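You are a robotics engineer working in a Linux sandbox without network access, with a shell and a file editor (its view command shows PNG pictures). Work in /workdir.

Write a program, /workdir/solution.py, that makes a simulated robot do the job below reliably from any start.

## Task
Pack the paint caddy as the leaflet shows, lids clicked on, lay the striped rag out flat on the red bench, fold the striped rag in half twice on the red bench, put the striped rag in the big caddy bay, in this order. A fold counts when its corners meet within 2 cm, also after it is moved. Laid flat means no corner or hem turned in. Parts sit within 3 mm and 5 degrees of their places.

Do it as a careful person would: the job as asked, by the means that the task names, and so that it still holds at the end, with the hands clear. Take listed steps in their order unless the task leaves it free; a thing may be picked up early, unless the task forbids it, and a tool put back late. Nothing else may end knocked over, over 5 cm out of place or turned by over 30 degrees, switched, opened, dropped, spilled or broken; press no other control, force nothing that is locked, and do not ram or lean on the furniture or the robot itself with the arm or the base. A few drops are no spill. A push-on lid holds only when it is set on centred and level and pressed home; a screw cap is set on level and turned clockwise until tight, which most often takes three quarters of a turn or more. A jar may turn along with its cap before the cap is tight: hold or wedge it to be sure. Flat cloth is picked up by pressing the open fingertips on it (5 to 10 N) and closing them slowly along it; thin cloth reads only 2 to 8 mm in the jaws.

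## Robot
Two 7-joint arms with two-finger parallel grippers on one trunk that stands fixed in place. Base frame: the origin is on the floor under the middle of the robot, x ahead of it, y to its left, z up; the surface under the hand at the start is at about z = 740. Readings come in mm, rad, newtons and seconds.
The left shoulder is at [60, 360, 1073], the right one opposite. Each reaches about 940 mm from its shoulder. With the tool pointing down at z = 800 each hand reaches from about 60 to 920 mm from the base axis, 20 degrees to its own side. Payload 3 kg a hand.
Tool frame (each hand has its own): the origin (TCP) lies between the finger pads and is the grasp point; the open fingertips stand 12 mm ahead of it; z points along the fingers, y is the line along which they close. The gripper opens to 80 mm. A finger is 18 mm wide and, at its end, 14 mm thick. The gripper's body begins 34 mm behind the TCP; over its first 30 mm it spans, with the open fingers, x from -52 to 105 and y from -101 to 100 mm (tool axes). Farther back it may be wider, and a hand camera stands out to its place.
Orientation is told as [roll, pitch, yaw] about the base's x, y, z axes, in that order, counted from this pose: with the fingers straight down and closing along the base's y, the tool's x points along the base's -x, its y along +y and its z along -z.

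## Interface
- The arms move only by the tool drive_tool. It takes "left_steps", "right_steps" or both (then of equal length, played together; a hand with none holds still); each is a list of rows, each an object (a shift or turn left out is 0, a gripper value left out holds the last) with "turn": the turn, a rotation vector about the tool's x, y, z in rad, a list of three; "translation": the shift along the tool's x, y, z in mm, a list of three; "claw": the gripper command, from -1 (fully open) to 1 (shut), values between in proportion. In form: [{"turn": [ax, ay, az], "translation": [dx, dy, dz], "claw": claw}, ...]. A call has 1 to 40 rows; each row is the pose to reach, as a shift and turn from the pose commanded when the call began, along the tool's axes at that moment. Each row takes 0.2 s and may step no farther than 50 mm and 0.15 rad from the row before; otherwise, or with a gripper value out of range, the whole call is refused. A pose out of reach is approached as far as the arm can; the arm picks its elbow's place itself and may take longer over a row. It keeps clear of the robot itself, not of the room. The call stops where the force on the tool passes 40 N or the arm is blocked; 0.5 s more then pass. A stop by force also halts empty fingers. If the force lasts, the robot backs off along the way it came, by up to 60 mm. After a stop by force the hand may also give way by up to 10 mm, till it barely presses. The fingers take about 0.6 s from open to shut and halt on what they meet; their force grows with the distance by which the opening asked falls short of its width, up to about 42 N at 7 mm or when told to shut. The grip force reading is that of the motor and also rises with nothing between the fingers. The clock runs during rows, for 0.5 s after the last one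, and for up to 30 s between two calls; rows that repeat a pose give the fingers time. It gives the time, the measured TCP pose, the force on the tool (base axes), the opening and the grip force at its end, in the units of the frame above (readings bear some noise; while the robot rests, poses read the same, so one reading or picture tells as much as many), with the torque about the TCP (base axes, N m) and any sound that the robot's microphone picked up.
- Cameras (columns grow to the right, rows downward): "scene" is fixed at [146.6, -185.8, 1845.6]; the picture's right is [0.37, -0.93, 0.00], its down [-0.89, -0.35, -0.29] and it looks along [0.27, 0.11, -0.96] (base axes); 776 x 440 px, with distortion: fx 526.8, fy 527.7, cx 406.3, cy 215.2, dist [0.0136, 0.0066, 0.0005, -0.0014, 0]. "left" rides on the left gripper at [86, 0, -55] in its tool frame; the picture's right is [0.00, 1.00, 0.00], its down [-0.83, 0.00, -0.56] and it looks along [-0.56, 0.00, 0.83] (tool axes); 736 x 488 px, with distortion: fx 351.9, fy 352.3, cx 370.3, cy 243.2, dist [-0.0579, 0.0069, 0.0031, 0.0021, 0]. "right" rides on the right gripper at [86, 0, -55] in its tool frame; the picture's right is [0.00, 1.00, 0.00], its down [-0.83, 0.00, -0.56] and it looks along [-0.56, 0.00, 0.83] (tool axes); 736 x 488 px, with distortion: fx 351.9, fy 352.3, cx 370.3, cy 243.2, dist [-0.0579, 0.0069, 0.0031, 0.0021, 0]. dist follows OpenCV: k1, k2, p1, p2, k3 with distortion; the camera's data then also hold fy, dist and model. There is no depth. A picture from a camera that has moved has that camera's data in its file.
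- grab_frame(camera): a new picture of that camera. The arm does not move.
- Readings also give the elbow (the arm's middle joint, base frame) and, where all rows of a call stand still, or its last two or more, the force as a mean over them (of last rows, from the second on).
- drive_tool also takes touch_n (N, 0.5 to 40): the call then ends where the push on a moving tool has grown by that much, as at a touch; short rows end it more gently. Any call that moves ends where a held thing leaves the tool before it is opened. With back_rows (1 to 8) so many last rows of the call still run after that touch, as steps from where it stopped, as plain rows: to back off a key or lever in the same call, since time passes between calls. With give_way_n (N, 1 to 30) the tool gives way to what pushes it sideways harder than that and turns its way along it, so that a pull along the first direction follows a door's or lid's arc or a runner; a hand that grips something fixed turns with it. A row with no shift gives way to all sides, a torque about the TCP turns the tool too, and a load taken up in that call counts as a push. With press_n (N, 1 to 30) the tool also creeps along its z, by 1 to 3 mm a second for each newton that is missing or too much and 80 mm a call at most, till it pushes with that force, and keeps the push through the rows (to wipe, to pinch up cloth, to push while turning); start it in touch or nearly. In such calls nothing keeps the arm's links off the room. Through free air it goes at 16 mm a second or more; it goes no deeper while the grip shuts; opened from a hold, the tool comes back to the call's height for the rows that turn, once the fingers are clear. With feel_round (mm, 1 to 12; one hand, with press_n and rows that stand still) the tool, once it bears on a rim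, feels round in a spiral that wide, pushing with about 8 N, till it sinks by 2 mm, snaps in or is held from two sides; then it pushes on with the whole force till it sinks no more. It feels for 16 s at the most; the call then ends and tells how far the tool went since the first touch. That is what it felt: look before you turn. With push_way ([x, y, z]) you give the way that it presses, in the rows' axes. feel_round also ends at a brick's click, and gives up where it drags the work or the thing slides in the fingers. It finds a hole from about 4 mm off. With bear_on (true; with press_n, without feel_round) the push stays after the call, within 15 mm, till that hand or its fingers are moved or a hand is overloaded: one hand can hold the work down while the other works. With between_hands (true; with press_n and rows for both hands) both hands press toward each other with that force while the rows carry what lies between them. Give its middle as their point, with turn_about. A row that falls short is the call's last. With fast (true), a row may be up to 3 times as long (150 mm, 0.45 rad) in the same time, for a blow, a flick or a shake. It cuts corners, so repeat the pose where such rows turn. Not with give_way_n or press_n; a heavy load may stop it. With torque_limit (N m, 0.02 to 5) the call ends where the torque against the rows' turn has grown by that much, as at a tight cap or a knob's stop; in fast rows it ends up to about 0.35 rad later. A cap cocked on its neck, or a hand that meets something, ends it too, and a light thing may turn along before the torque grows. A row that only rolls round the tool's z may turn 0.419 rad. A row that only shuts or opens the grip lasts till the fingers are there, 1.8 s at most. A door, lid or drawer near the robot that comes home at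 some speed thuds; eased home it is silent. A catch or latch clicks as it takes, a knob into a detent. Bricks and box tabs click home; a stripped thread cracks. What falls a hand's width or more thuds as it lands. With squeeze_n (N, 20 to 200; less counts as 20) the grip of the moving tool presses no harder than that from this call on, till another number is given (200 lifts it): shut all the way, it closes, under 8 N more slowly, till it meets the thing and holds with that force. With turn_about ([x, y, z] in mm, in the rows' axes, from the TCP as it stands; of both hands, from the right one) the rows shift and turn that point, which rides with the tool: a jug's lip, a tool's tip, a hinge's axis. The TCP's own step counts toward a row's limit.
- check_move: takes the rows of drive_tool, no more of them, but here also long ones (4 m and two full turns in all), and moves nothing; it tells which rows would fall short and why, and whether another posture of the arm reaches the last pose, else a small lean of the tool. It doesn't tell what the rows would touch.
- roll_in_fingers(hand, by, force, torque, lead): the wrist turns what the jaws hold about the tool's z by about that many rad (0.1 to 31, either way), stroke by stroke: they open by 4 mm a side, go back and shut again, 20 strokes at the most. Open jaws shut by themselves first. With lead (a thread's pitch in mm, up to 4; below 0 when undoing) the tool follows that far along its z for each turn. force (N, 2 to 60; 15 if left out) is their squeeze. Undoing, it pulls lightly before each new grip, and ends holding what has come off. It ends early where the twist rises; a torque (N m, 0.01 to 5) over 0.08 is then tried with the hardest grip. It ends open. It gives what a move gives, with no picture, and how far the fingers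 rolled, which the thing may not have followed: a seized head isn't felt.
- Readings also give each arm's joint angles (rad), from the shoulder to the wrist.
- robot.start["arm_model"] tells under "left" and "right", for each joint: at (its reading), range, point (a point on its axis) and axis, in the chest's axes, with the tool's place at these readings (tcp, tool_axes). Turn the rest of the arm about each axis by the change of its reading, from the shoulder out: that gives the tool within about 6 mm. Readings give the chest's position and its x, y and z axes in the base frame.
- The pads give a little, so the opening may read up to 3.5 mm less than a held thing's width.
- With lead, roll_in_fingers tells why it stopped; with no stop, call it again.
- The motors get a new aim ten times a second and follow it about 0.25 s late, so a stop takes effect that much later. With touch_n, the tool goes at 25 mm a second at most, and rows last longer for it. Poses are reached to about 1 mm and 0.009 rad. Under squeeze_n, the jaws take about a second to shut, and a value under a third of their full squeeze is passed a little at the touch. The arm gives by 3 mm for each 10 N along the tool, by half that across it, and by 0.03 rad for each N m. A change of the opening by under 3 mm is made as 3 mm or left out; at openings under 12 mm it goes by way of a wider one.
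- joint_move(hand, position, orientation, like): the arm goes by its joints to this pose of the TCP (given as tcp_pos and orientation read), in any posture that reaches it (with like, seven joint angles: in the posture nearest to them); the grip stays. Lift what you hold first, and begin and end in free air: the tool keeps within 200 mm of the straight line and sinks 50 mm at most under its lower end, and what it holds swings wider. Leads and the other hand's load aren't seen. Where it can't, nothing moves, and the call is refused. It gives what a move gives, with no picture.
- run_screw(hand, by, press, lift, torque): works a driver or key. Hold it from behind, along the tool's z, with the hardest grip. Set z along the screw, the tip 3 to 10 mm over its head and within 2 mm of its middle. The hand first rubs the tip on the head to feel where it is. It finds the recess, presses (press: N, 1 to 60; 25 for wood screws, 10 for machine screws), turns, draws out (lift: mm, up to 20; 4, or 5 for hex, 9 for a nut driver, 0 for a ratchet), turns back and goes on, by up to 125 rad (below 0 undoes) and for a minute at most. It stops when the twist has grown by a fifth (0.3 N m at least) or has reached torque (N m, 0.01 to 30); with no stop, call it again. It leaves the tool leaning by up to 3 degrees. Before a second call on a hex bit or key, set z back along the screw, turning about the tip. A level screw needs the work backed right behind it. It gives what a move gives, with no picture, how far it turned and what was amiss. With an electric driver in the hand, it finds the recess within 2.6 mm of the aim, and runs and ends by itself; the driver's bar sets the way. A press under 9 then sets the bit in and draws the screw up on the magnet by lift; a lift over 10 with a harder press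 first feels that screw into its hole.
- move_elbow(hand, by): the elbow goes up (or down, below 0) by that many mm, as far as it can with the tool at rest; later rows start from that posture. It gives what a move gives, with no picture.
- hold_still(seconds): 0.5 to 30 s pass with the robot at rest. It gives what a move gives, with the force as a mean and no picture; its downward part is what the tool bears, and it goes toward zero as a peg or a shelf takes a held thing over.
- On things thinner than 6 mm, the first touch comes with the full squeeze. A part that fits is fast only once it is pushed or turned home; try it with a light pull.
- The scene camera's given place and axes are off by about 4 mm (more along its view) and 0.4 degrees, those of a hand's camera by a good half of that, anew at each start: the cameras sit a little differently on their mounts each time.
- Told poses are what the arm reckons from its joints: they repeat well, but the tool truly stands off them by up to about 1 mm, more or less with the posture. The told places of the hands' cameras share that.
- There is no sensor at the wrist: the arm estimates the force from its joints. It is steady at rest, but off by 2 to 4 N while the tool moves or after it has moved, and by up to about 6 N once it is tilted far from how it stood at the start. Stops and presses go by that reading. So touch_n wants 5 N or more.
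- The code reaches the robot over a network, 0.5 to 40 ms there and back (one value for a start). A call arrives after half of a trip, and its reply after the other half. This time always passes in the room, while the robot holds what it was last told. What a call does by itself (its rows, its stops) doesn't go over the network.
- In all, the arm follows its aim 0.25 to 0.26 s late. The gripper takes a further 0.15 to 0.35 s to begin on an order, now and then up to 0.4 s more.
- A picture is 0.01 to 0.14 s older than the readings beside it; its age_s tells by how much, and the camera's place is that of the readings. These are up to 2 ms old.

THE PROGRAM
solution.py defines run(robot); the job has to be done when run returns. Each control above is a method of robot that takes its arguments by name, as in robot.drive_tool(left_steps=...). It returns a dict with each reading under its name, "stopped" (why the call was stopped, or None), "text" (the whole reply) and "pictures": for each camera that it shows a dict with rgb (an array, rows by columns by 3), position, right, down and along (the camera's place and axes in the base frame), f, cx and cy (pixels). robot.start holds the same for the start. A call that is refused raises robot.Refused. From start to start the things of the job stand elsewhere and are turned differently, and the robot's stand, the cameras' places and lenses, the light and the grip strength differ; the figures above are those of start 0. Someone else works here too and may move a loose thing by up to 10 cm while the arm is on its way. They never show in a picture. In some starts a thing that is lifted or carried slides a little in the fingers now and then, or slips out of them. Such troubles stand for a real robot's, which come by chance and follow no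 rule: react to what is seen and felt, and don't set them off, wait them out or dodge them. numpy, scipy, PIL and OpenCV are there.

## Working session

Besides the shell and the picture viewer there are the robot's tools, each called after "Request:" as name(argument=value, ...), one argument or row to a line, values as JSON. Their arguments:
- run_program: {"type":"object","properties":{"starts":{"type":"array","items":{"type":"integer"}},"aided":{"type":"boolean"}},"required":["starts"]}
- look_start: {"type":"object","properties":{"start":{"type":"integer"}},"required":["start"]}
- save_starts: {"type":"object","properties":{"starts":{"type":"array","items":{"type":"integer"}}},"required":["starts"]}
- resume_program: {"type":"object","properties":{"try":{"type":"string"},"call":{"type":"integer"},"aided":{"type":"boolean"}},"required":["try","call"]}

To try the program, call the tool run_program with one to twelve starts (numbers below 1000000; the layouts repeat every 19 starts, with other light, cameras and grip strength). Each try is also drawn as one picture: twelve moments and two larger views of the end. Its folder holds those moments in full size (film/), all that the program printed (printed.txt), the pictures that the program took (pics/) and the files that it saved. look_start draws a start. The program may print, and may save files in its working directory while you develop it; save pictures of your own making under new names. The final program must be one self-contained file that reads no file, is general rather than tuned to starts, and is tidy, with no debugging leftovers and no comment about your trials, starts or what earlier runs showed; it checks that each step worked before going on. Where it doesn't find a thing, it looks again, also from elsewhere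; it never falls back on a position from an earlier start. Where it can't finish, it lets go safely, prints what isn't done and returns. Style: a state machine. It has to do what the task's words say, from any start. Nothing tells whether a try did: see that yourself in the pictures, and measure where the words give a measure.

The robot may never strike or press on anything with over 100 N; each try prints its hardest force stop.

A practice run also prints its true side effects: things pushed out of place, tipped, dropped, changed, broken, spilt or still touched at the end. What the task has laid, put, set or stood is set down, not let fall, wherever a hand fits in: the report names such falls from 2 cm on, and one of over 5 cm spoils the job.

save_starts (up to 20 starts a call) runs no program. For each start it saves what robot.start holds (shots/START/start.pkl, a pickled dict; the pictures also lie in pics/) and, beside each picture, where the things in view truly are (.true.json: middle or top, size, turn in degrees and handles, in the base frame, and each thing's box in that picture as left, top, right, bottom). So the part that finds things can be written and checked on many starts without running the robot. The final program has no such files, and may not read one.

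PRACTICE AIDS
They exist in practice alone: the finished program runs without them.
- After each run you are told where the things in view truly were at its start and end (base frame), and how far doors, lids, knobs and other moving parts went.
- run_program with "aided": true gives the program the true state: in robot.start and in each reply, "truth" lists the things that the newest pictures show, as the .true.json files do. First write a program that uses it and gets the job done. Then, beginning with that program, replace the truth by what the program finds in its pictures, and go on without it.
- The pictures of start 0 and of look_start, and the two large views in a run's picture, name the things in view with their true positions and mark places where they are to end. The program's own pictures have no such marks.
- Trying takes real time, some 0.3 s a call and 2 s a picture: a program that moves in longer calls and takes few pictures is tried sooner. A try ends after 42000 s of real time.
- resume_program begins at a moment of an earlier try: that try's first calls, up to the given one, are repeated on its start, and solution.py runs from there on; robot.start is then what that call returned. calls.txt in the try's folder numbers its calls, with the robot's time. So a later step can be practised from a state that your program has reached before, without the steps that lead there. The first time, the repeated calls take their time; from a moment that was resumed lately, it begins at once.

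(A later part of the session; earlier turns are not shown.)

```bash
cd /workdir && cat parts/10_motion.py parts/30_cell.py
```

```text
import contextlib
import enum
import itertools
import math

import cv2
import numpy as np
from scipy import ndimage
from scipy.optimize import least_squares
from scipy.spatial.transform import Rotation

HANDS = ("left", "right")
OTHER = {"left": "right", "right": "left"}
SIDE = {"left": 1.0, "right": -1.0}
UP = np.array([0.0, 0.0, 1.0])
FINGERS_DOWN = np.diag([-1.0, 1.0, -1.0])
TIP = 12.0
JAW = 80.0
SHOULDER = {hand: np.array([60.0, 360.0 * SIDE[hand], 1073.0]) for hand in HANDS}
WRIST_NEAR, WRIST_FAR, LEAST_BEND = 235.0, 700.0, -0.5
HAND_HULL = np.array([(x, side * y, z) for x, y, z in (
    (0, 36, TIP), (0, 56, -15), (-52, 101, -34), (0, 101, -34), (40, 101, -34), (108, 30, -34), (-85, 30, -100),
    (85, 30, -100), (-85, 85, -100), (0, 85, -100), (85, 85, -100), (-85, 85, -150), (85, 85, -150), (-85, 85, -200),
    (85, 85, -200), (-85, 85, -250), (85, 85, -250)) for side in (-1, 1)])


class Setback(Exception):
    """A step did not work as it should."""


def attitude(yaw=0.0, pitch=0.0, roll=0.0):
    """Tool axes (as columns) for an orientation in the robot's convention."""
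    return Rotation.from_euler("xyz", [roll, pitch, yaw]).as_matrix() @ FINGERS_DOWN


def turned(vector):
    return Rotation.from_rotvec(vector).as_matrix()


def turn_between(a, b):
    """Rotation vector, in the axes of a, that takes the axes a to the axes b."""
    return Rotation.from_matrix(a.T @ b).as_rotvec()


def wrap(angle, period=2 * math.pi):
    return (angle + period / 2) % period - period / 2


def heading(angle):
    return np.array([math.cos(angle), math.sin(angle)])


def bearing(vector):
    return math.atan2(vector[1], vector[0])


def norm(vector):
    return float(np.linalg.norm(vector))


def unit(vector):
    return np.asarray(vector, float) / max(norm(vector), 1e-9)


def at(xy, z):
    return np.array([xy[0], xy[1], z], float)


def wrist_from_shoulder(hand, place, axes):
    """How far the wrist lies from the shoulder along the tool and across it, with the tool at this pose."""
    arm = np.asarray(place, float) - 207 * axes[:, 2] - SHOULDER[hand]
    along = arm @ axes[:, 2]
    return along, np.sqrt(np.maximum((arm * arm).sum(axis=-1) - along ** 2, 0)) - 88


def stretch(hand, place, axes=FINGERS_DOWN):
    return np.hypot(*wrist_from_shoulder(hand, place, axes))


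def wrist_bend(hand, place, axes):
    """About what the arm's sixth joint reads with the tool at this pose."""
    along, across = wrist_from_shoulder(hand, place, axes)
    span = np.maximum(np.hypot(along, across), 1)
    return np.arctan2(across, along) - np.arccos(np.minimum((47620 + span ** 2) / (785.6 * span), 1)) - 0.212


def angles(hand, place, axes):
    """Yaw, pitch and roll of a pose, the yaw wound as the wrist can take it, and the wrist's twist."""
    roll, pitch, yaw = Rotation.from_matrix(axes @ FINGERS_DOWN).as_euler("xyz")
    outward = bearing(place - 207 * axes[:, 2] - SHOULDER[hand])
    twist = wrap(SIDE[hand] * (yaw - outward) + 0.785)
    return np.array([outward + SIDE[hand] * (twist - 0.785), pitch, roll]), twist


def in_reach(hand, place, axes, spare=0.0):
    return (WRIST_NEAR <= stretch(hand, place, axes) <= WRIST_FAR - spare
            and abs(angles(hand, place, axes)[1]) < 2.7)


def clearance(place, axes, opening, points):
    """How far the hand at this pose stays from points that stand on the bench."""
    x, y, z = ((points - place) @ axes).T
    y, half = abs(y), opening / 2
    parts = [(-10, 10, half, half + 16, TIP), (-11, 11, half, half + 28, -15),
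             (-52, 40, -1e3, 101, -34), (40, 108, -1e3, 30, -34), (-85, 85, -1e3, 85, -100)]
    return min(np.max([x0 - x, x - x1, y0 - y, y - y1, 2 * (z - front)], axis=0).min()
               for x0, x1, y0, y1, front in parts)


def lowest_of_hand(place, axes, opening):
    corners = [(x, y * side, z) for side in (-1, 1) for x, y, z in (
        (-9, opening / 2 + 14, TIP), (9, opening / 2 + 14, TIP), (-52, 101, -34), (40, 101, -34), (105, 30, -34))]
    return float((place + np.array(corners) @ axes.T)[:, 2].min())


class Arms:
    """Moves the hands through poses given in the base frame."""

    def __init__(self, robot):
        self.robot = robot
        self.reading = robot.start
        self.aim = {hand: self.pose(hand) for hand in HANDS}
        self.heard = ""
        self.stuck = set()
        self.tolerance = 6.0

    def pose(self, hand):
        roll, pitch, yaw = self.reading[hand + "_orientation"]
        return np.array(self.reading[hand + "_tcp_pos"], float), attitude(yaw, pitch, roll)

    def place(self, hand):
        return self.pose(hand)[0]

    def width(self, hand):
        return float(self.reading[hand + "_gripper_width"])

    def force(self, hand):
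        return np.array(self.reading[hand + "_contact_force"], float)

    def is_cramped(self, hand):
        joints = self.reading[hand + "_joint angles"]
        return hand in self.stuck or abs(joints[2]) > 1.0 or abs(joints[4]) > 1.4 or joints[5] < 0.1

    def _steps(self, hand, poses):
        origin, axes = self.aim[hand]
        steps = []
        for place, facing, opening in poses:
            step = {"translation": (axes.T @ (place - origin)).tolist(), "turn": turn_between(axes, facing).tolist()}
            if opening is not None:
                step["claw"] = float(np.clip(1 - 2 * opening / JAW, -1, 1))
            steps.append(step)
        return steps

    def allows(self, hand, route):
        steps = self._steps(hand, [(place, axes, None) for place, axes in route])
        return "short" not in self.robot.check_move(**{hand + "_steps": steps})["text"]

    def play(self, rows, **options):
        """Play rows of (place, axes, opening or None) for each hand; true if a wanted touch ended them."""
        for first in range(0, len(next(iter(rows.values()))), 40):
            part = {hand: poses[first:first + 40] for hand, poses in rows.items()}
            steps = {hand + "_steps": self._steps(hand, poses) for hand, poses in part.items()}
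            self.reading = self.robot.drive_tool(**steps, **options)
            stopped, text = self.reading["stopped"], self.reading["text"]
            self.heard += "".join(line for line in text.splitlines() if line.startswith("heard"))
            missed = 0.0
            for hand, poses in part.items():
                (place, facing, _), (here, axes) = poses[-1], self.pose(hand)
                off = max(norm(here - place), 125 * norm(turn_between(axes, facing)))
                self.aim[hand] = (here, axes) if stopped or off > 5 or "press_n" in options else (place, facing)
                missed = max(missed, off)
            if stopped and "touch_n" in options and "the force on the tool" in stopped:
                return True
            if stopped:
                raise Setback(f"the move was stopped ({stopped})")
            if "out of reach" in text and missed > self.tolerance:
                self.stuck |= {hand for hand in part if f"{hand} hand out of reach" in text}
                raise Setback("a hand fell short of its aim")
        return False

    def unwind(self, hand, place, axes):
        """Go to a pose in free air by the joints, ending with the elbow up."""
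        (yaw, pitch, roll), twist = angles(hand, place, axes)
        like = [-SIDE[hand] * bearing(place - SHOULDER[hand]), -0.1, 0.0, 2.2, 0.0, 1.0 + pitch, twist - 0.785]
        self.reading = self.robot.joint_move(hand=hand, position=place.tolist(), like=[float(q) for q in like],
                                             orientation=[float(roll), float(pitch), float(wrap(yaw))])
        self.aim[hand] = self.pose(hand)
        self.stuck.discard(hand)

    def route(self, hand, place, axes, height):
        """Poses that lead up to a height, across, round the shoulder if need be, and down to a pose."""
        start, facing = self.aim[hand]
        first, last = at(start, max(start[2], height)), at(place, max(place[2], height))
        before, after = angles(hand, first, facing)[0], angles(hand, last, axes)[0]
        route = [(first, facing)]
        for share in np.arange(1, 6) / 6:
            via, turn = first + share * (last - first), attitude(*(before + share * (after - before)))
            while stretch(hand, via, turn) < WRIST_NEAR + 10:
                via = via + 5 * unit(at(via - SHOULDER[hand], 0))
            route.append((via, turn))
        return route + [(last, axes), (np.asarray(place, float), axes)]

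    def travel(self, routes, speed=240.0, spin=0.7, opening=None, **options):
        """Take hands along routes of (place, axes) together, easing in and out."""
        legs = {}
        for hand, route in routes.items():
            poses = [self.aim[hand]] + [(np.asarray(p, float), a) for p, a in route]
            times = [max(norm(b[0] - a[0]) / speed, norm(turn_between(a[1], b[1])) / spin, 1e-6)
                     for a, b in zip(poses, poses[1:])]
            legs[hand] = poses, np.concatenate([[0.0], np.cumsum(times)])
        needed = max(times[-1] for _, times in legs.values()) / 0.2
        count = 1
        while True:
            index = np.arange(count)
            pace = np.minimum(1.0, (np.minimum(index, index[::-1]) + 1) * 0.4)
            if pace.sum() >= needed:
                break
            count += 1
        rows = {}
        for hand, (poses, times) in legs.items():
            rows[hand] = []
            gap = opening.get(hand) if isinstance(opening, dict) else opening
            for t in np.cumsum(pace) / pace.sum() * times[-1]:
                k = int(np.clip(np.searchsorted(times, t) - 1, 0, len(poses) - 2))
                share = (t - times[k]) / (times[k + 1] - times[k])
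                (p, a), (q, b) = poses[k], poses[k + 1]
                rows[hand].append((p + share * (q - p), a @ turned(share * turn_between(a, b)), gap))
        return self.play(rows, **options)

    def move(self, hand, place, axes=None, **options):
        return self.travel({hand: [(place, self.aim[hand][1] if axes is None else axes)]}, **options)

    def jaws(self, hands, openings, **options):
        """Step the fingers through these openings with the hands at rest."""
        return self.play({hand: [(*self.aim[hand], gap) for gap in openings] for hand in hands}, **options)


# ---------------------------------------------------------------- the workplace

class State(enum.Enum):
    SURVEY = enum.auto()
    CHOOSE = enum.auto()
    SEARCH = enum.auto()
    NUDGE = enum.auto()
    PICK = enum.auto()
    SET_DOWN = enum.auto()
    SEAT_POT = enum.auto()
    FIT_LID = enum.auto()
    LAY_BRUSH = enum.auto()
    TRIM_BRUSH = enum.auto()
    CHECK_CADDY = enum.auto()
    READ_RAG = enum.auto()
    HANG_RAG = enum.auto()
    SPAN_RAG = enum.auto()
    SPREAD_RAG = enum.auto()
    SMOOTH_RAG = enum.auto()
    FOLD_ONCE = enum.auto()
    FOLD_TWICE = enum.auto()
    UNCURL_RAG = enum.auto()
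    TURN_RAG = enum.auto()
    STOW_RAG = enum.auto()
    CENTRE_RAG = enum.auto()
    CHECK_BAY = enum.auto()
    RECOVER = enum.auto()
    GIVE_UP = enum.auto()
    DONE = enum.auto()


BENCH_HALF = np.array([350.0, 625.0])
BARE = (BENCH, RED)
NOT_BARE = votes(set(range(HIDDEN)) - set(BARE))
BENCH_PATTERN = [(border(*(BENCH_HALF + gap), 30), votes(BARE) if gap < 0 else NOT_BARE, 1.0) for gap in (-14, -4, 4, 14)]
# The leaflet's frame: the origin is the middle of its lower edge, and it leans back along x.
PAPER = votes((WHITE, WOOD))
LEAFLET_PATTERN = [(patch(4, 16, -204, 204, 2, 24), PAPER, 3.0), (patch(60, 180, -200, 200, 3, 10), PAPER, 2.0),
                   (patch(-14, -5, -204, 204, 2, 24), votes(BARE), 3.0),
                   (patch(4, 60, -218, 218, 5, 2), votes(BARE), 1.5)]
LEAFLET_SLOPE, LEAFLET_TOP = 1.9, BENCH_Z + 265
LEAFLET_POINTS = np.array([(x, y, min(BENCH_Z + 10 + LEAFLET_SLOPE * x, LEAFLET_TOP))
                           for x, y in patch(0, 195, -210, 210, 14, 22)])
CADDY_POINTS = np.array([at(xy, CADDY_TOP) for xy in np.vstack(
    [border(139, 164, 36), patch(-139, 139, -112, -26, 28, 7)])])
OVERVIEWS = [{"left": ((572, 150, 1180), (0, 0.75, 0)), "right": ((586, -380, 1184), (0, 0.8, 0))},
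             {"left": ((570, 360, 1180), (0, 0.4, 0)), "right": ((510, -220, 1180), (0, 0.4, 0))},
             {"left": ((668, 450, 1126), (-0.3, 0.55, 0)), "right": ((460, -80, 1150), (0.3, 0.6, 0))}]
PARKING = {"left": (np.array([400.0, 680.0, 1000.0]), attitude(0.5)),
           "right": (np.array([560.0, -400.0, 1070.0]), attitude(0.0, 0.35, 0.45))}


class Workplace:
    """The robot, and what it has found out about the bench and the things on it."""

    def __init__(self, robot):
        self.robot = robot
        self.arms = Arms(robot)
        self.mounts, self.gains, self.doubts = {}, {}, 0
        self.bench = self.caddy = self.leaflet = None
        self.things = {}
        self.packed = set()
        self.busy = []
        self.grid = Grid((620, 0), 760, 4.0)
        self.bare = np.zeros(self.grid.xy.shape[:2], bool)
        self.clutter = np.zeros((0, 3))

    def look(self, hand):
        picture = self.robot.grab_frame(camera=hand)["pictures"][hand]
        if hand not in self.gains:
            self.gains[hand] = white_balance(picture["rgb"])
        return View(picture, self.arms.width(hand), self.mounts.get(hand, np.zeros(6)), self.gains[hand])

    def look_at(self, hand, target, distance, axes):
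        """Point the hand's camera at a place from this distance and take a picture."""
        place = target - axes @ (CAMERA_PLACE + distance * CAMERA_AXES[2])
        outward = unit(at(place - SHOULDER[hand], 0))
        for _ in range(60):
            span = stretch(hand, place, axes)
            if WRIST_NEAR + 15 < span < WRIST_FAR - 10 and clearance(place, axes, JAW, self.obstacles()) > 25:
                break
            place = place + (8 * outward if span <= WRIST_NEAR + 15 else 3 * UP - 8 * outward)
        self.go(hand, place, axes, opening=JAW)
        return self.look(hand)

    def overview(self, number):
        """A picture from each hand, high above the bench; each number gives other points of view."""
        rounds, index = divmod(number, len(OVERVIEWS))
        aside = 25.0 * min(rounds, 1) * heading(math.pi + 1.2 * math.sin(2.4 * rounds))
        self.arms.travel({hand: self.way(hand, place + at(aside, 0), attitude(*turn))
                          for hand, (place, turn) in OVERVIEWS[index].items()}, opening=JAW)
        return [self.look(hand) for hand in HANDS]

    def goal(self, name):
        """A pot, a lid or the brush where the leaflet shows it."""
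        kind, paint = name
        spot, z = {"pot": (HOLES.get(paint), CADDY_FLOOR + 31), "lid": (HOLES.get(paint), CADDY_FLOOR + 60),
                   "brush": (SLOT_MIDDLE, SLOT_FLOOR + BRUSH_THICK / 2)}[kind]
        return Thing(kind, paint, at(placed(self.caddy, spot), z), turned(UP * self.caddy[2]))

    def ground(self, xy):
        """Height of what a thing at this place stands on."""
        local = within(self.caddy, xy[:2])
        if (abs(local) > CADDY_HALF).any():
            return BENCH_Z
        return CADDY_FLOOR if (abs(local - BAY_MIDDLE) < BAY_HALF).all() else CADDY_TOP

    def on_bench(self, points, margin):
        return (abs(within(self.bench, points)[..., :2]) < BENCH_HALF - margin).all(axis=-1)

    def beside_caddy(self, points):
        """Distance of points from the caddy's sides."""
        return np.linalg.norm(np.maximum(abs(within(self.caddy, points)[..., :2]) - CADDY_HALF, 0), axis=-1)

    def beside_leaflet(self, points):
        local = within(self.leaflet, points)[..., :2] - (100, 0)
        return np.linalg.norm(np.maximum(abs(local) - (100, 210), 0), axis=-1)

    def room(self, points):
        """Distance of points from the bench's edges, the caddy and the leaflet."""
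        inside = (BENCH_HALF - abs(within(self.bench, points)[..., :2])).min(axis=-1)
        return np.min([inside, self.beside_caddy(points), self.beside_leaflet(points)], axis=0)

    def above_furniture(self, points):
        """How well points in space keep clear of the caddy and the leaflet."""
        height = points[..., 2]
        before = (height - BENCH_Z - 10) / LEAFLET_SLOPE - within(self.leaflet, points)[..., 0]
        leaflet = np.max([self.beside_leaflet(points), before, height - LEAFLET_TOP], axis=0) - 11
        return np.minimum(leaflet, np.maximum(self.beside_caddy(points), 2 * (height - CADDY_TOP)))

    def obstacles(self, without=None):
        parts = [self.clutter, np.array([[0.0, 0.0, 0.0]])]
        parts += [thing.outline() for name, thing in self.things.items() if name != without]
        parts += [self.goal(name).outline() for name in self.packed if name != without]
        parts += [placed(pose, points) for pose, points in ((self.caddy, CADDY_POINTS), (self.leaflet, LEAFLET_POINTS))
                  if pose is not None]
        return np.vstack(parts)

    def lifted(self, place, axes, opening):
        """The lowest place above this one at which the hand is clear of everything."""
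        points = self.obstacles()
        while clearance(place, axes, opening, points) < 6:
            place = place + 2 * UP
        return place

    def way(self, hand, place, axes, load=None):
        """The lowest route on which the hand and its load pass over everything."""
        points = self.obstacles(load.name if load else None)
        start = self.arms.aim[hand][0]
        floor = BENCH_Z + 60 if norm((place - start)[:2]) > 15 else BENCH_Z
        for height in np.arange(max(min(start[2], place[2]), floor), BENCH_Z + 330, 10).tolist() + [BENCH_Z + 330]:
            route = self.arms.route(hand, place, axes, height)
            poses = [(p + share * (q - p), a @ turned(share * turn_between(a, b)))
                     for (p, a), (q, b) in zip(route, route[1:-1]) for share in (0.0, 0.25, 0.5, 0.75, 1.0)]
            if all(self._passes(*pose, points, load) for pose in poses):
                break
        return route

    @staticmethod
    def _passes(place, axes, points, load):
        points = points[(abs(points - place)[:, :2] < 230).all(axis=1) & (points[:, 2] > place[2] - 130)]
        if load is not None:
            shape = load.carried(place, axes).outline()
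            low, high = shape.min(axis=0) - (20, 20, 16), shape.max(axis=0) + (20, 20, 1e3)
            if low[2] < BENCH_Z + 10 or ((points > low) & (points < high)).all(axis=1).any():
                return False
        return not len(points) or min(clearance(place, axes, gap, points) for gap in (0, JAW)) > 24

    def go(self, hand, place, axes, load=None, opening=None):
        """Take a hand to a pose while the other one, unless it holds the rag, gets out of its way."""
        routes = {hand: self.way(hand, place, axes, load)}
        other = OTHER[hand]
        aside, facing = PARKING[other]
        aside = aside + (0, SIDE[other] * max(420 - SIDE[other] * (aside - place)[1], 0), 0)
        if other not in self.busy and norm(self.arms.aim[other][0] - aside) > 20:
            routes[other] = self.way(other, aside, facing)
        self.arms.travel(routes, opening={hand: opening})

    def find_furniture(self, views):
        """Find the bench, the caddy and the leaflet, and blank out the last two; true if all are known."""
        if self.bench is None:
            bench, score = match_pattern(views, BENCH_PATTERN, BENCH_Z, (650, 0), 300,
                                         np.radians(np.arange(-16, 16.1, 1)), 4.0)
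            if score < 0.2:
                return False
            self.bench = bench
        caddy, score = max((find_pattern([view], CADDY_PATTERN, CADDY_TOP, self.bench, 520) for view in views[1::2]),
                           key=lambda found: found[1])
        if score < 0.45:
            return False
        self.caddy = caddy
        for view in views:
            self.hide_caddy(view)
        if self.leaflet is None:
            leaflet, score = match_pattern(views, LEAFLET_PATTERN, BENCH_Z, self.bench, 520,
                                           self.bench[2] + np.radians(np.arange(-40, 40.1, 2)), 4.0)
            if score < 0.3 or not self.on_bench(placed(leaflet, (100, 0)), 60):
                return False
            self.leaflet = leaflet
        for view in views:
            self.hide_leaflet(view)
        return True

    def hide_caddy(self, view):
        view.hide(placed(self.caddy, [at(xy, z) for xy in border(*CADDY_HALF, 6) for z in (BENCH_Z, CADDY_TOP)]))

    def hide_leaflet(self, view):
        view.hide(placed(self.leaflet, np.vstack([LEAFLET_POINTS, np.minimum(LEAFLET_POINTS, BENCH_Z)])))

    def find_caddy_from_above(self):
        """Look down into the big bay and note where the caddy is; gives the picture."""
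        for distance in (330, 430):
            view = self.look_at("right", at(placed(self.caddy, BAY_MIDDLE + (50, 0)), CADDY_FLOOR), distance,
                                attitude(self.caddy[2], 0.5))
            pose, score = find_pattern([view], CADDY_PATTERN, CADDY_TOP, self.caddy, 130)
            if score > 0.3:
                self.caddy = fit_edges(view, pose, CADDY_EDGES)[0]
                return view
        raise Setback("the caddy is not to be seen")

    def calibrate_camera(self, hand):
        """Find how the hand's camera sits on its mount by looking at the caddy from several sides."""
        target = at(placed(self.caddy, (-20, -50 if hand == "right" else 20)), CADDY_TOP)
        outward = bearing(target - SHOULDER[hand])
        stands = {"right": ((0.8, 0.35, 330), (0.0, 0.0, 240), (-0.8, 0.35, 300)),
                  "left": ((0.6, 0.0, 400), (0.0, -0.2, 330), (-0.6, 0.0, 400))}[hand]
        views = [self.look_at(hand, target, distance + 25 * self.doubts, attitude(outward + yaw, pitch))
                 for yaw, pitch, distance in stands]
        mount, caddy, agreement = max((calibrate(views, self.caddy, depth) for depth in range(-12, 13, 6)),
                                      key=lambda fit: fit[2])
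        if agreement < (0.76 if hand == "right" else 0.58) - 0.08 * self.doubts or norm(mount[:3]) > 22:
            self.doubts += 1
            raise Setback(f"the {hand} camera's pictures of the caddy disagree")
        self.mounts[hand] = mount
        if hand == "right":
            self.caddy = caddy

    def confirm_caddy(self, view, load=None):
        """Refine the caddy's pose in a close picture; false if it is not where it was."""
        blockers = [self.goal(name) for name in self.packed] + ([load] if load else [])
        pose, support, agreement = fit_edges(view, self.caddy, CADDY_EDGES, [b for b in blockers if b.kind in SIZES])
        needed = (0, 21) if load and load.kind == "brush" else (8, 30)
        if (support < needed).any() or agreement < 0.55 or norm((pose - self.caddy)[:2]) > 6:
            return False
        if support[0] > 15:
            self.caddy = pose
        return True

    def map_bench(self, views):
        """Note where the bench is bare, and take whatever else lies on it for a heap of cloth."""
        cells = self.grid.level(BENCH_Z)
        seen = np.array([view.classes_at(cells) for view in views])
        usable = self.on_bench(cells, 8) & (self.beside_caddy(cells) > 6) & (self.beside_leaflet(cells) > 6)
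        self.bare = np.isin(seen, BARE).any(axis=0)
        for thing in self.things.values():
            index = np.round((thing.outline()[:, 1::-1] - self.grid.origin[::-1]) / self.grid.cell).astype(np.int32)
            under = cv2.fillConvexPoly(np.zeros(self.bare.shape, np.uint8), cv2.convexHull(index), 1)
            self.bare |= ndimage.binary_dilation(under, iterations=2)
        heap = ndimage.binary_opening(usable & ~self.bare & (seen != HIDDEN).any(axis=0), iterations=4)
        blobs, count = ndimage.label(heap)
        pale = ndimage.sum_labels((seen == WHITE).any(axis=0), blobs, np.arange(count + 1)) * self.grid.cell ** 2
        heap &= pale[blobs] > 4000
        depth = ndimage.distance_transform_edt(heap) * self.grid.cell
        self.clutter = np.dstack([self.grid.xy, BENCH_Z + np.minimum(8 + 1.6 * depth, 65)])[::2, ::2][heap[::2, ::2]]
        self.bare = usable & ~heap & (seen != HIDDEN).any(axis=0)

    def retreat(self):
        """Lift the free hands clear, and bring an arm that is stuck or cramped back to an easy posture."""
        arms = self.arms
        for hand in sorted(set(HANDS) - set(self.busy), key=lambda h: -arms.place(h)[2]):
            for outward in (0, 40):
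                place = arms.aim[hand][0]
                apart = at(place - arms.aim[OTHER[hand]][0], 0)
                clear = at(place + unit(apart) * np.clip(290 - norm(apart), 0, 50), max(place[2], BENCH_Z + 170))
                with contextlib.suppress(Setback):
                    if norm(clear - place) > 1:
                        arms.move(hand, clear + outward * unit(at(place - SHOULDER[hand], 0)))
                    break
        for hand in HANDS:
            if hand not in self.busy and arms.is_cramped(hand) and arms.place(hand)[2] > BENCH_Z + 75:
                with contextlib.suppress(self.robot.Refused):
                    arms.unwind(hand, *PARKING[hand])
```

```bash
cd /workdir && cat dev/e6.py dev/x7.py dev/v062.py; cat dev/build.sh; ls dev; ls data | tail -30
```

```text
# ---- dev hooks
_TAB = np.array([[531.0, 46.0], [640.0, 79.0], [627.0, 158.0], [654.0, 35.0], [681.0, 46.0], [681.0, 96.0], [631.0, 196.0], [688.0, 162.0], [731.0, 196.0], [631.0, 46.0], [581.0, 96.0], [581.0, 46.0], [616.0, -42.0], [669.0, 177.0], [631.0, 46.0], [731.0, 196.0], [699.0, 20.0], [679.0, 84.0], [632.0, 85.0]])
_ch = Folder.check_hold
def _check_hold(self):
    for h in self.site.busy: self.site.robot.grab_frame(camera=h)
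    _ch(self)
Folder.check_hold = _check_hold
def _true(f, tag, frame=None):
    t = f.site.robot.truth.get('striped rag')
    if t:
        c = np.array(t['own_corners'], float)
        if frame is not None: c = within(frame, c)
        d = c[:, None] - c
        print('TRUE', tag, c.round().astype(int).tolist(), 'xy', round(np.linalg.norm(d[..., :2], axis=2).max()), '3d', round(np.linalg.norm(d, axis=2).max()), t['lies_open'], t['top_z'])
_ne = Folder.is_neat
def _is_neat(self, loft=1):
    r = _ne(self, loft); o = self.outline
    print('QUAD', self.folds, r, side_lengths(self.corners).round().tolist(), o.gaps(self.corners).round().tolist(), round(o.area / side_lengths(self.corners).mean(axis=1).prod(), 3), o.bluntness(self.corners).round().tolist(), round(self.misfit(loft), 1) if self.folds == 2 and self.has_size() else '', 'lifts', self.lifts)
    if r or self.folds: _true(self, self.folds)
    return r
Folder.is_neat = _is_neat
_rs = run_states
CAP = 5200
def run_states(robot, steps, state):
    def wrap_(k, f):
        def g():
            print('==', k.name, getattr(f.__self__, 'name', ''), round(_tm.time() - robot.t0))
            if _tm.time() - robot.t0 > CAP and k.name not in ('READ_RAG', 'CHECK_BAY', 'STOW_RAG', 'UNCURL_RAG', 'TURN_RAG', 'FOLD_TWICE', 'CENTRE_RAG'): raise RuntimeError('cap')
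            return f()
        return g
    if State.READ_RAG in steps: variant(robot)
    else: robot.layout = int(np.linalg.norm(_TAB - robot.truth['striped rag']['centre'][:2], axis=1).argmin()) if 'striped rag' in robot.truth else 0
    return _rs(robot, {k: wrap_(k, f) for k, f in steps.items()}, state)
def variant(robot): pass

def T(site, tag, frame=None, cam='scene'):
    if cam: site.robot.grab_frame(camera=cam)
    t = site.robot.truth['striped rag']; c = np.array(t['own_corners'], float)
    if frame is not None: c = within(frame, c)
    print('RAG', tag, (c - (0, 0, 740)).round().astype(int).tolist(), t['lies_open'], t['top_z'] - 740, 'w', [site.arms.width(h) for h in HANDS], '#', site.robot.n)
    return c
_fa = Folder.find_again
def _find_again(self, frame, guess, reach):
    l = _fa(self, frame, guess, reach); self.last = l
    print('RAG refound', ((l - guess) * (1, 1, 57.3)).round(1).tolist()); T(self.site, 'mid', l, None)
    return l
Folder.find_again = _find_again
_lh = Folder.let_hem_go
def _lgo(self, way):
    fr = getattr(self, 'last', None)
    T(self.site, 'over', fr, None)
    if fr is not None: print('RAG hands', [(within(fr, self.arms.place(h)) - (0, 0, 740)).round().tolist() for h in HANDS])
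    _lh(self, way)
    T(self.site, 'gone', fr, 'left'); self.site.robot.grab_frame(camera='right')
Folder.let_hem_go = _lgo
_sh = Folder.iron_hem
def _stroke(self, *a):
    _sh(self, *a); T(self.site, 'stroked', subframe(self.last, -a[-1], 0), 'left'); self.site.robot.grab_frame(camera='right'); self.last = None
Folder.iron_hem = _stroke
_pt = Folder.pull_taut
def _pull(self, slack):
    fr = between(self.arms.aim['right'][0], self.arms.aim['left'][0]); T(self.site, f"lifted {norm(self.arms.aim['right'][0] - self.arms.aim['left'][0]) / 2:.0f}", fr, 'left')
    r = _pt(self, slack); T(self.site, f'taut {r:.0f}', fr, 'left'); self.site.robot.grab_frame(camera='right')
    return r
Folder.pull_taut = _pull
def go_on(f, state, n):
    steps = dict(FOLD_ONCE=f.fold_over, FOLD_TWICE=f.fold_over)
    for _ in range(n):
        print('==', state.name, round(_tm.time() - f.site.robot.t0), '#', f.site.robot.n)
        if state in (State.DONE, State.HANG_RAG): break
        state = (steps.get(state.name) or getattr(f, state.name.lower()))()
_lb = Folder.left_behind
def _left(self, source):
    r = _lb(self, source); T(self.site, f'behind {r}', source, 'right')
    return r
Folder.left_behind = _left
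_pi = Folder.pinch
def _pinch(self, poses, opening, anchor=(0, 0), check=True):
    _pi(self, poses, opening, anchor, check)
    if not check:
        for h in HANDS: self.site.robot.grab_frame(camera=h)
Folder.pinch = _pinch

CAP = 5400
_un = Folder.uncurl_rag
def _uncurl(self):
    fr = between(self.corners[0], self.corners[3])
    T(self.site, 'curled', fr, None); r = _un(self); T(self.site, 'uncurled', fr, 'left')
    return r
Folder.uncurl_rag = _uncurl
def bayframe(site): return subframe(site.caddy, 0, 0, -math.pi / 2)
_dab = Folder.dab
def _dab2(self, hand, place):
    if hand == 'right': T(self.site, 'laid', bayframe(self.site), 'right')
    _dab(self, hand, place)
Folder.dab = _dab2
_tc = Folder.take_crease
def _take(self, frame, length):
    r = _tc(self, frame, length); T(self.site, f'taken {r[0]:.0f}/{r[1]:.0f}', bayframe(self.site), 'right')
    return r
Folder.take_crease = _take
_st = Folder.stow_rag
def _stow(self):
    site = self.site
    T(site, 'staged', bayframe(site), None)
    return _st(self)
Folder.stow_rag = _stow
_cb = Folder.check_bay
def _bay(self):
    r = _cb(self)
    if r is State.DONE:
        site = self.site
        T(site, 'bay', bayframe(site), None)
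        c = np.array(site.robot.truth['striped rag']['own_corners'], float)[:, :2].mean(axis=0)
        for yaw, pitch, roll, d in [(0.0, 0.6, 0, 200), (0.8, -0.1, 0, 200)]:
            site.look_at('right', at(c, 750), d, attitude(yaw, pitch, roll)); print('CLOSE bay', site.robot.n)
        if _tm.time() - site.robot.t0 < CAP - 1000:
            print('RAG again'); self.folds = 0
            return _cb(self)
    return r
Folder.check_bay = _bay
#!/bin/bash
cd /workdir; cat parts/*.py dev/spy.py "$@" dev/tail.py > solution.py; python3 -c "import ast;ast.parse(open('/workdir/solution.py').read())" && wc -l solution.py
45_cloth_031.py.txt
45_cloth_041.py.txt
45_cloth_059.py.txt
45_cloth_061.py.txt
50_rag_023.py.txt
50_rag_026.py.txt
50_rag_031.py.txt
50_rag_032.py.txt
50_rag_033.py.txt
50_rag_034.py.txt
50_rag_041.py.txt
50_rag_042.py.txt
50_rag_059.py.txt
50_rag_061.py.txt
50_rag_tandem.py.txt
base0.py
build.sh
cam.py
colstat.py
ctx.py
cu.py
d_feat.py
d_fold2.py
d_hems.py
e1.py
e10.py
e11.py
e12.py
e2.py
e20.py
e3.py
e4.py
e4_016.py
e4_021.py
e5.py
e6.py
e7.py
e8.py
e9.py
ed.py
evalsight.py
fz.py
g_fit.py
g_fit2.py
g_fit3.py
last.sh
lg.sh
lib.py
mksite.py
mont.py
pm.sh
rl.py
rs.sh
rx.py
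s_2.py
s_b.py
s_corner.py
s_corner2.py
s_drag.py
s_drag2.py
s_drag3.py
s_drag4.py
s_f1.py
s_f1b.py
s_f1c.py
s_face.py
s_flip.py
s_fold.py
s_grip.py
s_grip2.py
s_o.py
s_pre.py
s_q.py
s_share.py
s_sm.py
s_spread.py
s_st.py
s_stop.py
s_stop2.py
s_stow.py
s_stow2.py
s_time.py
s_turn.py
s_unc.py
s_w.py
s_wing.py
sh.sh
site.py.txt
spy.py
summ.py
t2.py
t_a.py
t_cal.py
t_confirm.py
t_dry.py
t_edge.py
t_f2.py
t_feas.py
t_gate.py
t_heap.py
t_hem.py
t_hems2.py
t_hems3.py
t_hold.py
t_leaf.py
t_mount.py
t_rag.py
t_rag2.py
t_sc.py
t_sc2.py
t_slide.py
t_survey.py
t_z.py
tail.py
v024.py
v031.py
v033.py
v034.py
v041.py
v042.py
v059.py
v061.py
v062.py
v_bay.py
v_c2.py
v_cu.py
v_f1.py
v_f2.py
v_f2c.py
v_fail.py
v_flat.py
v_gs.py
v_hem.py
v_hems.py
v_span.py
v_spread.py
v_st.py
v_stow.py
x7.py
x9.py
061_start198
061_start200
061_start202
061_start203
061_start205
061_start207
061_start208
062_start211
062_start213
062_start214
062_start216
062_start217
062_start218
062_start219
062_start220
062_start222
062_start223
062_start224
062_start225
corners.pkl
cu034.pkl
f2_034.pkl
f2_041.pkl
f2_042.pkl
f2_059.pkl
f2_all.pkl
hems.pkl
hems2.pkl
hems3.pkl
pre.pkl
```

```bash
cd /workdir && grep -E "^(==|RAG|QUAD|TRUE|CRASH|Setback|SITE)" data/062_start217/printed.txt | cut -c1-200 | sed -n 1,200p | tail -120; ls data/062_start217 | head -20
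```

```text
QUAD 0 False [[372.0, 468.0], [144.0, 262.0]] [15.0, 45.0, 17.0, 1.0] 0.888 [14.0, 23.0, 44.0, 17.0]  lifts 9
== SPREAD_RAG  2055
RAG lifted 200 [[5, -220, 99], [-3, -184, 270], [2, 215, 287], [23, 176, 30]] 0.18 312.0 w [2.6, 2.9] # 425
RAG taut 19 [[0, -226, 98], [-10, -194, 278], [1, 226, 287], [17, 176, 33]] 0.11 312.0 w [2.6, 2.9] # 429
RAG over [[670, 22, 1], [472, 86, 34], [530, 508, 44], [766, 436, 24]] 0.81 64.0 w [2.6, 2.9] # 433
RAG gone [[669, 22, 1], [479, 89, 16], [518, 502, 1], [765, 436, 23]] 0.84 48.0 w [39.4, 39.7] # 436
== READ_RAG  2200
QUAD 0 False [[441.0, 434.0], [215.0, 293.0]] [12.0, 4.0, 6.0, 10.0] 0.992 [17.0, 14.0, 22.0, 16.0]  lifts 10
== SPREAD_RAG  2237
RAG lifted 201 [[4, -212, 283], [-14, -195, 41], [-11, 220, 27], [-2, 210, 312]] 0.15 312.0 w [2.2, 2.9] # 453
RAG taut 10 [[4, -217, 282], [-6, -196, 39], [2, 220, 26], [-2, 215, 312]] 0.11 312.0 w [2.2, 2.9] # 457
RAG over [[472, 55, 47], [710, 47, 1], [765, 462, 15], [505, 489, 66]] 0.89 66.0 w [2.2, 2.9] # 461
RAG gone [[439, 59, 13], [709, 47, 1], [766, 462, 14], [480, 491, 2]] 0.99 14.0 w [40.3, 40.0] # 464
== READ_RAG  2358
QUAD 0 False [[435.0, 436.0], [295.0, 296.0]] [1.0, 5.0, 16.0, 7.0] 0.998 [13.0, 13.0, 44.0, 12.0]  lifts 11
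== SMOOTH_RAG  2364
== READ_RAG  2433
QUAD 0 False [[433.0, 435.0], [295.0, 296.0]] [2.0, 3.0, 15.0, 3.0] 0.998 [16.0, 13.0, 38.0, 10.0]  lifts 11
== SPREAD_RAG  2475
RAG lifted 203 [[-1, -212, 295], [1, -196, 36], [18, 222, 28], [2, 214, 289]] 0.11 307.0 w [2.6, 1.9] # 503
RAG taut 10 [[-1, -218, 295], [1, -186, 28], [12, 233, 28], [2, 221, 290]] 0.07 304.0 w [2.6, 1.9] # 507
RAG over [[476, 60, 57], [733, 57, 1], [779, 475, 13], [529, 492, 45]] 0.93 57.0 w [2.9, 1.9] # 511
RAG gone [[458, 61, 8], [733, 57, 1], [779, 475, 13], [500, 493, 1]] 0.99 15.0 w [39.7, 40.0] # 514
== READ_RAG  2594
QUAD 0 False [[435.0, 436.0], [296.0, 296.0]] [8.0, 3.0, 16.0, 6.0] 0.997 [16.0, 12.0, 40.0, 10.0]  lifts 12
== SMOOTH_RAG  2600
== READ_RAG  2666
QUAD 0 False [[435.0, 436.0], [294.0, 297.0]] [3.0, 3.0, 16.0, 4.0] 0.999 [18.0, 13.0, 40.0, 16.0]  lifts 12
== SPREAD_RAG  2705
RAG lifted 203 [[-2, -210, 303], [34, -201, 61], [14, 211, 26], [2, 216, 288]] 0.12 305.0 w [2.6, 2.6] # 553
RAG taut 0 [[-1, -211, 303], [8, -204, 56], [14, 212, 27], [2, 217, 288]] 0.11 305.0 w [2.6, 2.6] # 557
RAG over [[476, 75, 59], [711, 52, 1], [779, 466, 14], [531, 497, 41]] 0.9 59.0 w [2.6, 2.6] # 561
RAG gone [[437, 80, 13], [709, 53, 1], [780, 468, 13], [509, 502, 1]] 0.99 16.0 w [39.7, 39.7] # 564
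== READ_RAG  2827
QUAD 0 False [[434.0, 437.0], [295.0, 296.0]] [12.0, 2.0, 17.0, 5.0] 0.994 [13.0, 13.0, 40.0, 12.0]  lifts 13
== SMOOTH_RAG  2836
== READ_RAG  2902
QUAD 0 False [[435.0, 438.0], [293.0, 298.0]] [4.0, 3.0, 16.0, 4.0] 0.998 [20.0, 14.0, 37.0, 13.0]  lifts 13
== HANG_RAG  2907
== SPAN_RAG  3046
== READ_RAG  3173
QUAD 0 False [[451.0, 347.0], [150.0, 261.0]] [4.0, 11.0, 24.0, 33.0] 0.937 [23.0, 14.0, 31.0, 13.0]  lifts 15
== SPREAD_RAG  3222
RAG lifted 180 [[-2, -235, 37], [-9, -212, 287], [-1, 185, 310], [8, 192, 29]] 0.12 310.0 w [2.2, 3.5] # 637
RAG taut 8 [[-6, -243, 37], [-13, -212, 280], [-1, 189, 310], [13, 185, 26]] 0.09 310.0 w [2.2, 3.5] # 641
RAG over [[700, -3, 1], [461, 57, 47], [505, 462, 63], [762, 425, 20]] 0.87 63.0 w [2.2, 3.5] # 645
RAG gone [[700, -3, 1], [442, 62, 26], [483, 468, 1], [762, 425, 19]] 0.98 26.0 w [40.3, 39.4] # 648
== READ_RAG  3358
QUAD 0 False [[425.0, 436.0], [288.0, 299.0]] [3.0, 9.0, 7.0, 13.0] 0.994 [17.0, 23.0, 14.0, 7.0]  lifts 16
== SMOOTH_RAG  3368
== READ_RAG  3436
QUAD 0 True [[431.0, 435.0], [290.0, 298.0]] [2.0, 9.0, 6.0, 7.0] 0.996 [17.0, 16.0, 17.0, 13.0]  lifts 16
TRUE 0 [[701, -3, 741], [422, 51, 755], [483, 468, 741], [770, 426, 753]] xy 519 3d 519 0.99 755.0
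== FOLD_ONCE  3444
== SPREAD_RAG  3476
RAG lifted 204 [[4, -218, 282], [-13, -212, 30], [4, 211, 15], [-1, 212, 304]] 0.12 304.0 w [1.9, 2.9] # 691
RAG taut 4 [[4, -221, 282], [-5, -213, 28], [7, 211, 13], [0, 214, 304]] 0.09 304.0 w [1.9, 2.9] # 695
RAG over [[473, 53, 46], [725, 24, 1], [780, 453, 9], [509, 487, 59]] 0.92 59.0 w [1.9, 2.9] # 699
RAG gone [[446, 56, 16], [725, 24, 1], [778, 453, 9], [489, 488, 1]] 0.99 16.0 w [40.0, 40.0] # 702
== READ_RAG  3588
QUAD 0 True [[434.0, 436.0], [294.0, 297.0]] [3.0, 6.0, 6.0, 3.0] 0.998 [16.0, 14.0, 16.0, 11.0]  lifts 17
TRUE 0 [[446, 56, 756], [725, 24, 741], [778, 453, 749], [489, 488, 741]] xy 521 3d 521 0.99 756.0
== SMOOTH_RAG  3594
== READ_RAG  3650
QUAD 0 True [[434.0, 436.0], [295.0, 297.0]] [3.0, 4.0, 7.0, 3.0] 0.999 [18.0, 12.0, 17.0, 13.0]  lifts 17
TRUE 0 [[442, 56, 753], [724, 24, 741], [778, 453, 749], [488, 488, 741]] xy 521 3d 521 0.99 753.0
== FOLD_ONCE  3656
RAG refound [9.0, 1.0, -1.6]
RAG mid [[139, -128, 138], [139, 128, 118], [0, 144, 9], [2, -148, 1]] 0.5 138.0 w [2.9, 2.6] # 744
RAG over [[20, -127, 44], [35, 130, 30], [0, 145, 8], [0, -148, 1]] 0.47 44.0 w [2.9, 2.6] # 747
RAG hands [[28.0, 111.0, 34.0], [26.0, -115.0, 33.0]]
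RAG gone [[-9, -126, 23], [30, 132, 7], [0, 145, 7], [0, -149, 1]] 0.48 33.0 w [40.0, 40.3] # 750
RAG stroked [[-28, -139, 1], [-18, 128, 9], [-2, 148, 7], [-14, -147, 1]] 0.5 17.0 w [79.7, 80.0] # 759
== READ_RAG  3850
QUAD 1 False [[297.0, 294.0], [223.0, 217.0]] [3.0, 6.0, 14.0, 4.0] 0.999 [14.0, 20.0, 30.0, 24.0]  lifts 18
TRUE 1 [[494, 351, 741], [757, 304, 749], [774, 285, 747], [484, 339, 741]] xy 295 3d 295 0.5 757.0
== HANG_RAG  3860
== SPAN_RAG  4003
== READ_RAG  4154
QUAD 0 False [[447.0, 441.0], [117.0, 253.0]] [6.0, 1.0, 8.0, 22.0] 1.146 [19.0, 17.0, 14.0, 22.0]  lifts 20
== SPREAD_RAG  4200
RAG lifted 196 [[-9, 233, 40], [-2, 194, 310], [4, -210, 283], [-30, -179, 54]] 0.14 310.0 w [3.5, 2.9] # 811
RAG taut 7 [[-4, 231, 37], [-2, 197, 309], [4, -213, 283], [-11, -183, 50]] 0.11 309.0 w [3.5, 2.9] # 815
RAG over [[757, 477, 10], [506, 472, 62], [473, 58, 47], [694, 67, 1]] 0.85 62.0 w [3.2, 2.9] # 819
RAG gone [[757, 477, 10], [479, 484, 1], [454, 62, 16], [694, 67, 1]] 0.97 16.0 w [40.3, 39.7] # 822
== READ_RAG  4333
QUAD 0 False [[436.0, 432.0], [291.0, 295.0]] [22.0, 13.0, 21.0, 2.0] 0.987 [43.0, 10.0, 30.0, 16.0]  lifts 21
== SMOOTH_RAG  4340
== READ_RAG  4410
QUAD 0 False [[437.0, 438.0], [296.0, 294.0]] [11.0, 1.0, 23.0, 1.0] 0.993 [21.0, 13.0, 30.0, 16.0]  lifts 21
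== SPREAD_RAG  4452
RAG lifted 202 [[5, 223, 29], [0, 214, 291], [0, -213, 298], [-6, -202, 48]] 0.1 312.0 w [2.9, 1.9] # 861
RAG taut 4 [[8, 228, 28], [0, 215, 291], [0, -215, 297], [3, -198, 44]] 0.12 310.0 w [2.9, 1.9] # 865
RAG over [[780, 486, 10], [529, 499, 45], [478, 73, 55], [734, 57, 1]] 0.94 60.0 w [2.9, 1.9] # 869
RAG gone [[780, 487, 10], [500, 506, 1], [460, 77, 13], [732, 57, 1]] 0.98 15.0 w [40.0, 40.0] # 872
== READ_RAG  4580
QUAD 0 False [[432.0, 439.0], [298.0, 291.0]] [8.0, 6.0, 15.0, 2.0] 0.994 [18.0, 14.0, 18.0, 16.0]  lifts 22
== SMOOTH_RAG  4586
== READ_RAG  4657
QUAD 0 True [[434.0, 439.0], [297.0, 293.0]] [3.0, 5.0, 6.0, 2.0] 1.0 [16.0, 12.0, 18.0, 16.0]  lifts 22
TRUE 0 [[781, 487, 748], [489, 508, 741], [459, 76, 752], [744, 53, 741]] xy 522 3d 522 1.0 752.0
== FOLD_ONCE  4663
RAG refound [6.0, 5.0, 0.0]
RAG mid [[0, 142, 8], [0, -150, 1], [148, -151, 112], [154, 118, 110]] 0.54 129.0 w [1.9, 2.6] # 914
RAG over [[0, 142, 8], [0, -150, 1], [40, -147, 25], [45, 120, 31]] 0.51 39.0 w [1.9, 2.6] # 917
RAG hands [[27.0, 112.0, 35.0], [26.0, -118.0, 33.0]]
RAG gone [[0, 142, 8], [0, -151, 1], [2, -149, 17], [22, 122, 25]] 0.51 25.0 w [40.0, 39.7] # 920
RAG stroked [[0, 142, 7], [-5, -150, 1], [-6, -148, 2], [9, 135, 23]] 0.51 23.0 w [80.0, 80.0] # 929
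== READ_RAG  4864
QUAD 1 True [[299.0, 293.0], [219.0, 219.0]] [4.0, 3.0, 2.0, 2.0] 1.0 [16.0, 16.0, 18.0, 16.0]  lifts 23
TRUE 1 [[771, 287, 747], [480, 312, 741], [482, 313, 742], [764, 278, 763]] xy 292 3d 292 0.51 763.0
== FOLD_TWICE  4871
== HANG_RAG  4871
== HANG_RAG  5051
== HANG_RAG  5210
== SPAN_RAG  5381
== READ_RAG  5544
QUAD 0 False [[497.0, 381.0], [193.0, 252.0]] [38.0, 1.0, 88.0, 41.0] 0.781 [16.0, 17.0, 33.0, 20.0]  lifts 27
== SPREAD_RAG  5596
CRASH Traceback (most recent call last): | File "solution.py", line 2741, in run | try: _run(spy) | File "solution.py", line 2581, in run | state = run_states(robot, folding, state) | File "solution.p
calls.txt
film
film.png
log.pkl
pics
printed.txt
solution.py
```

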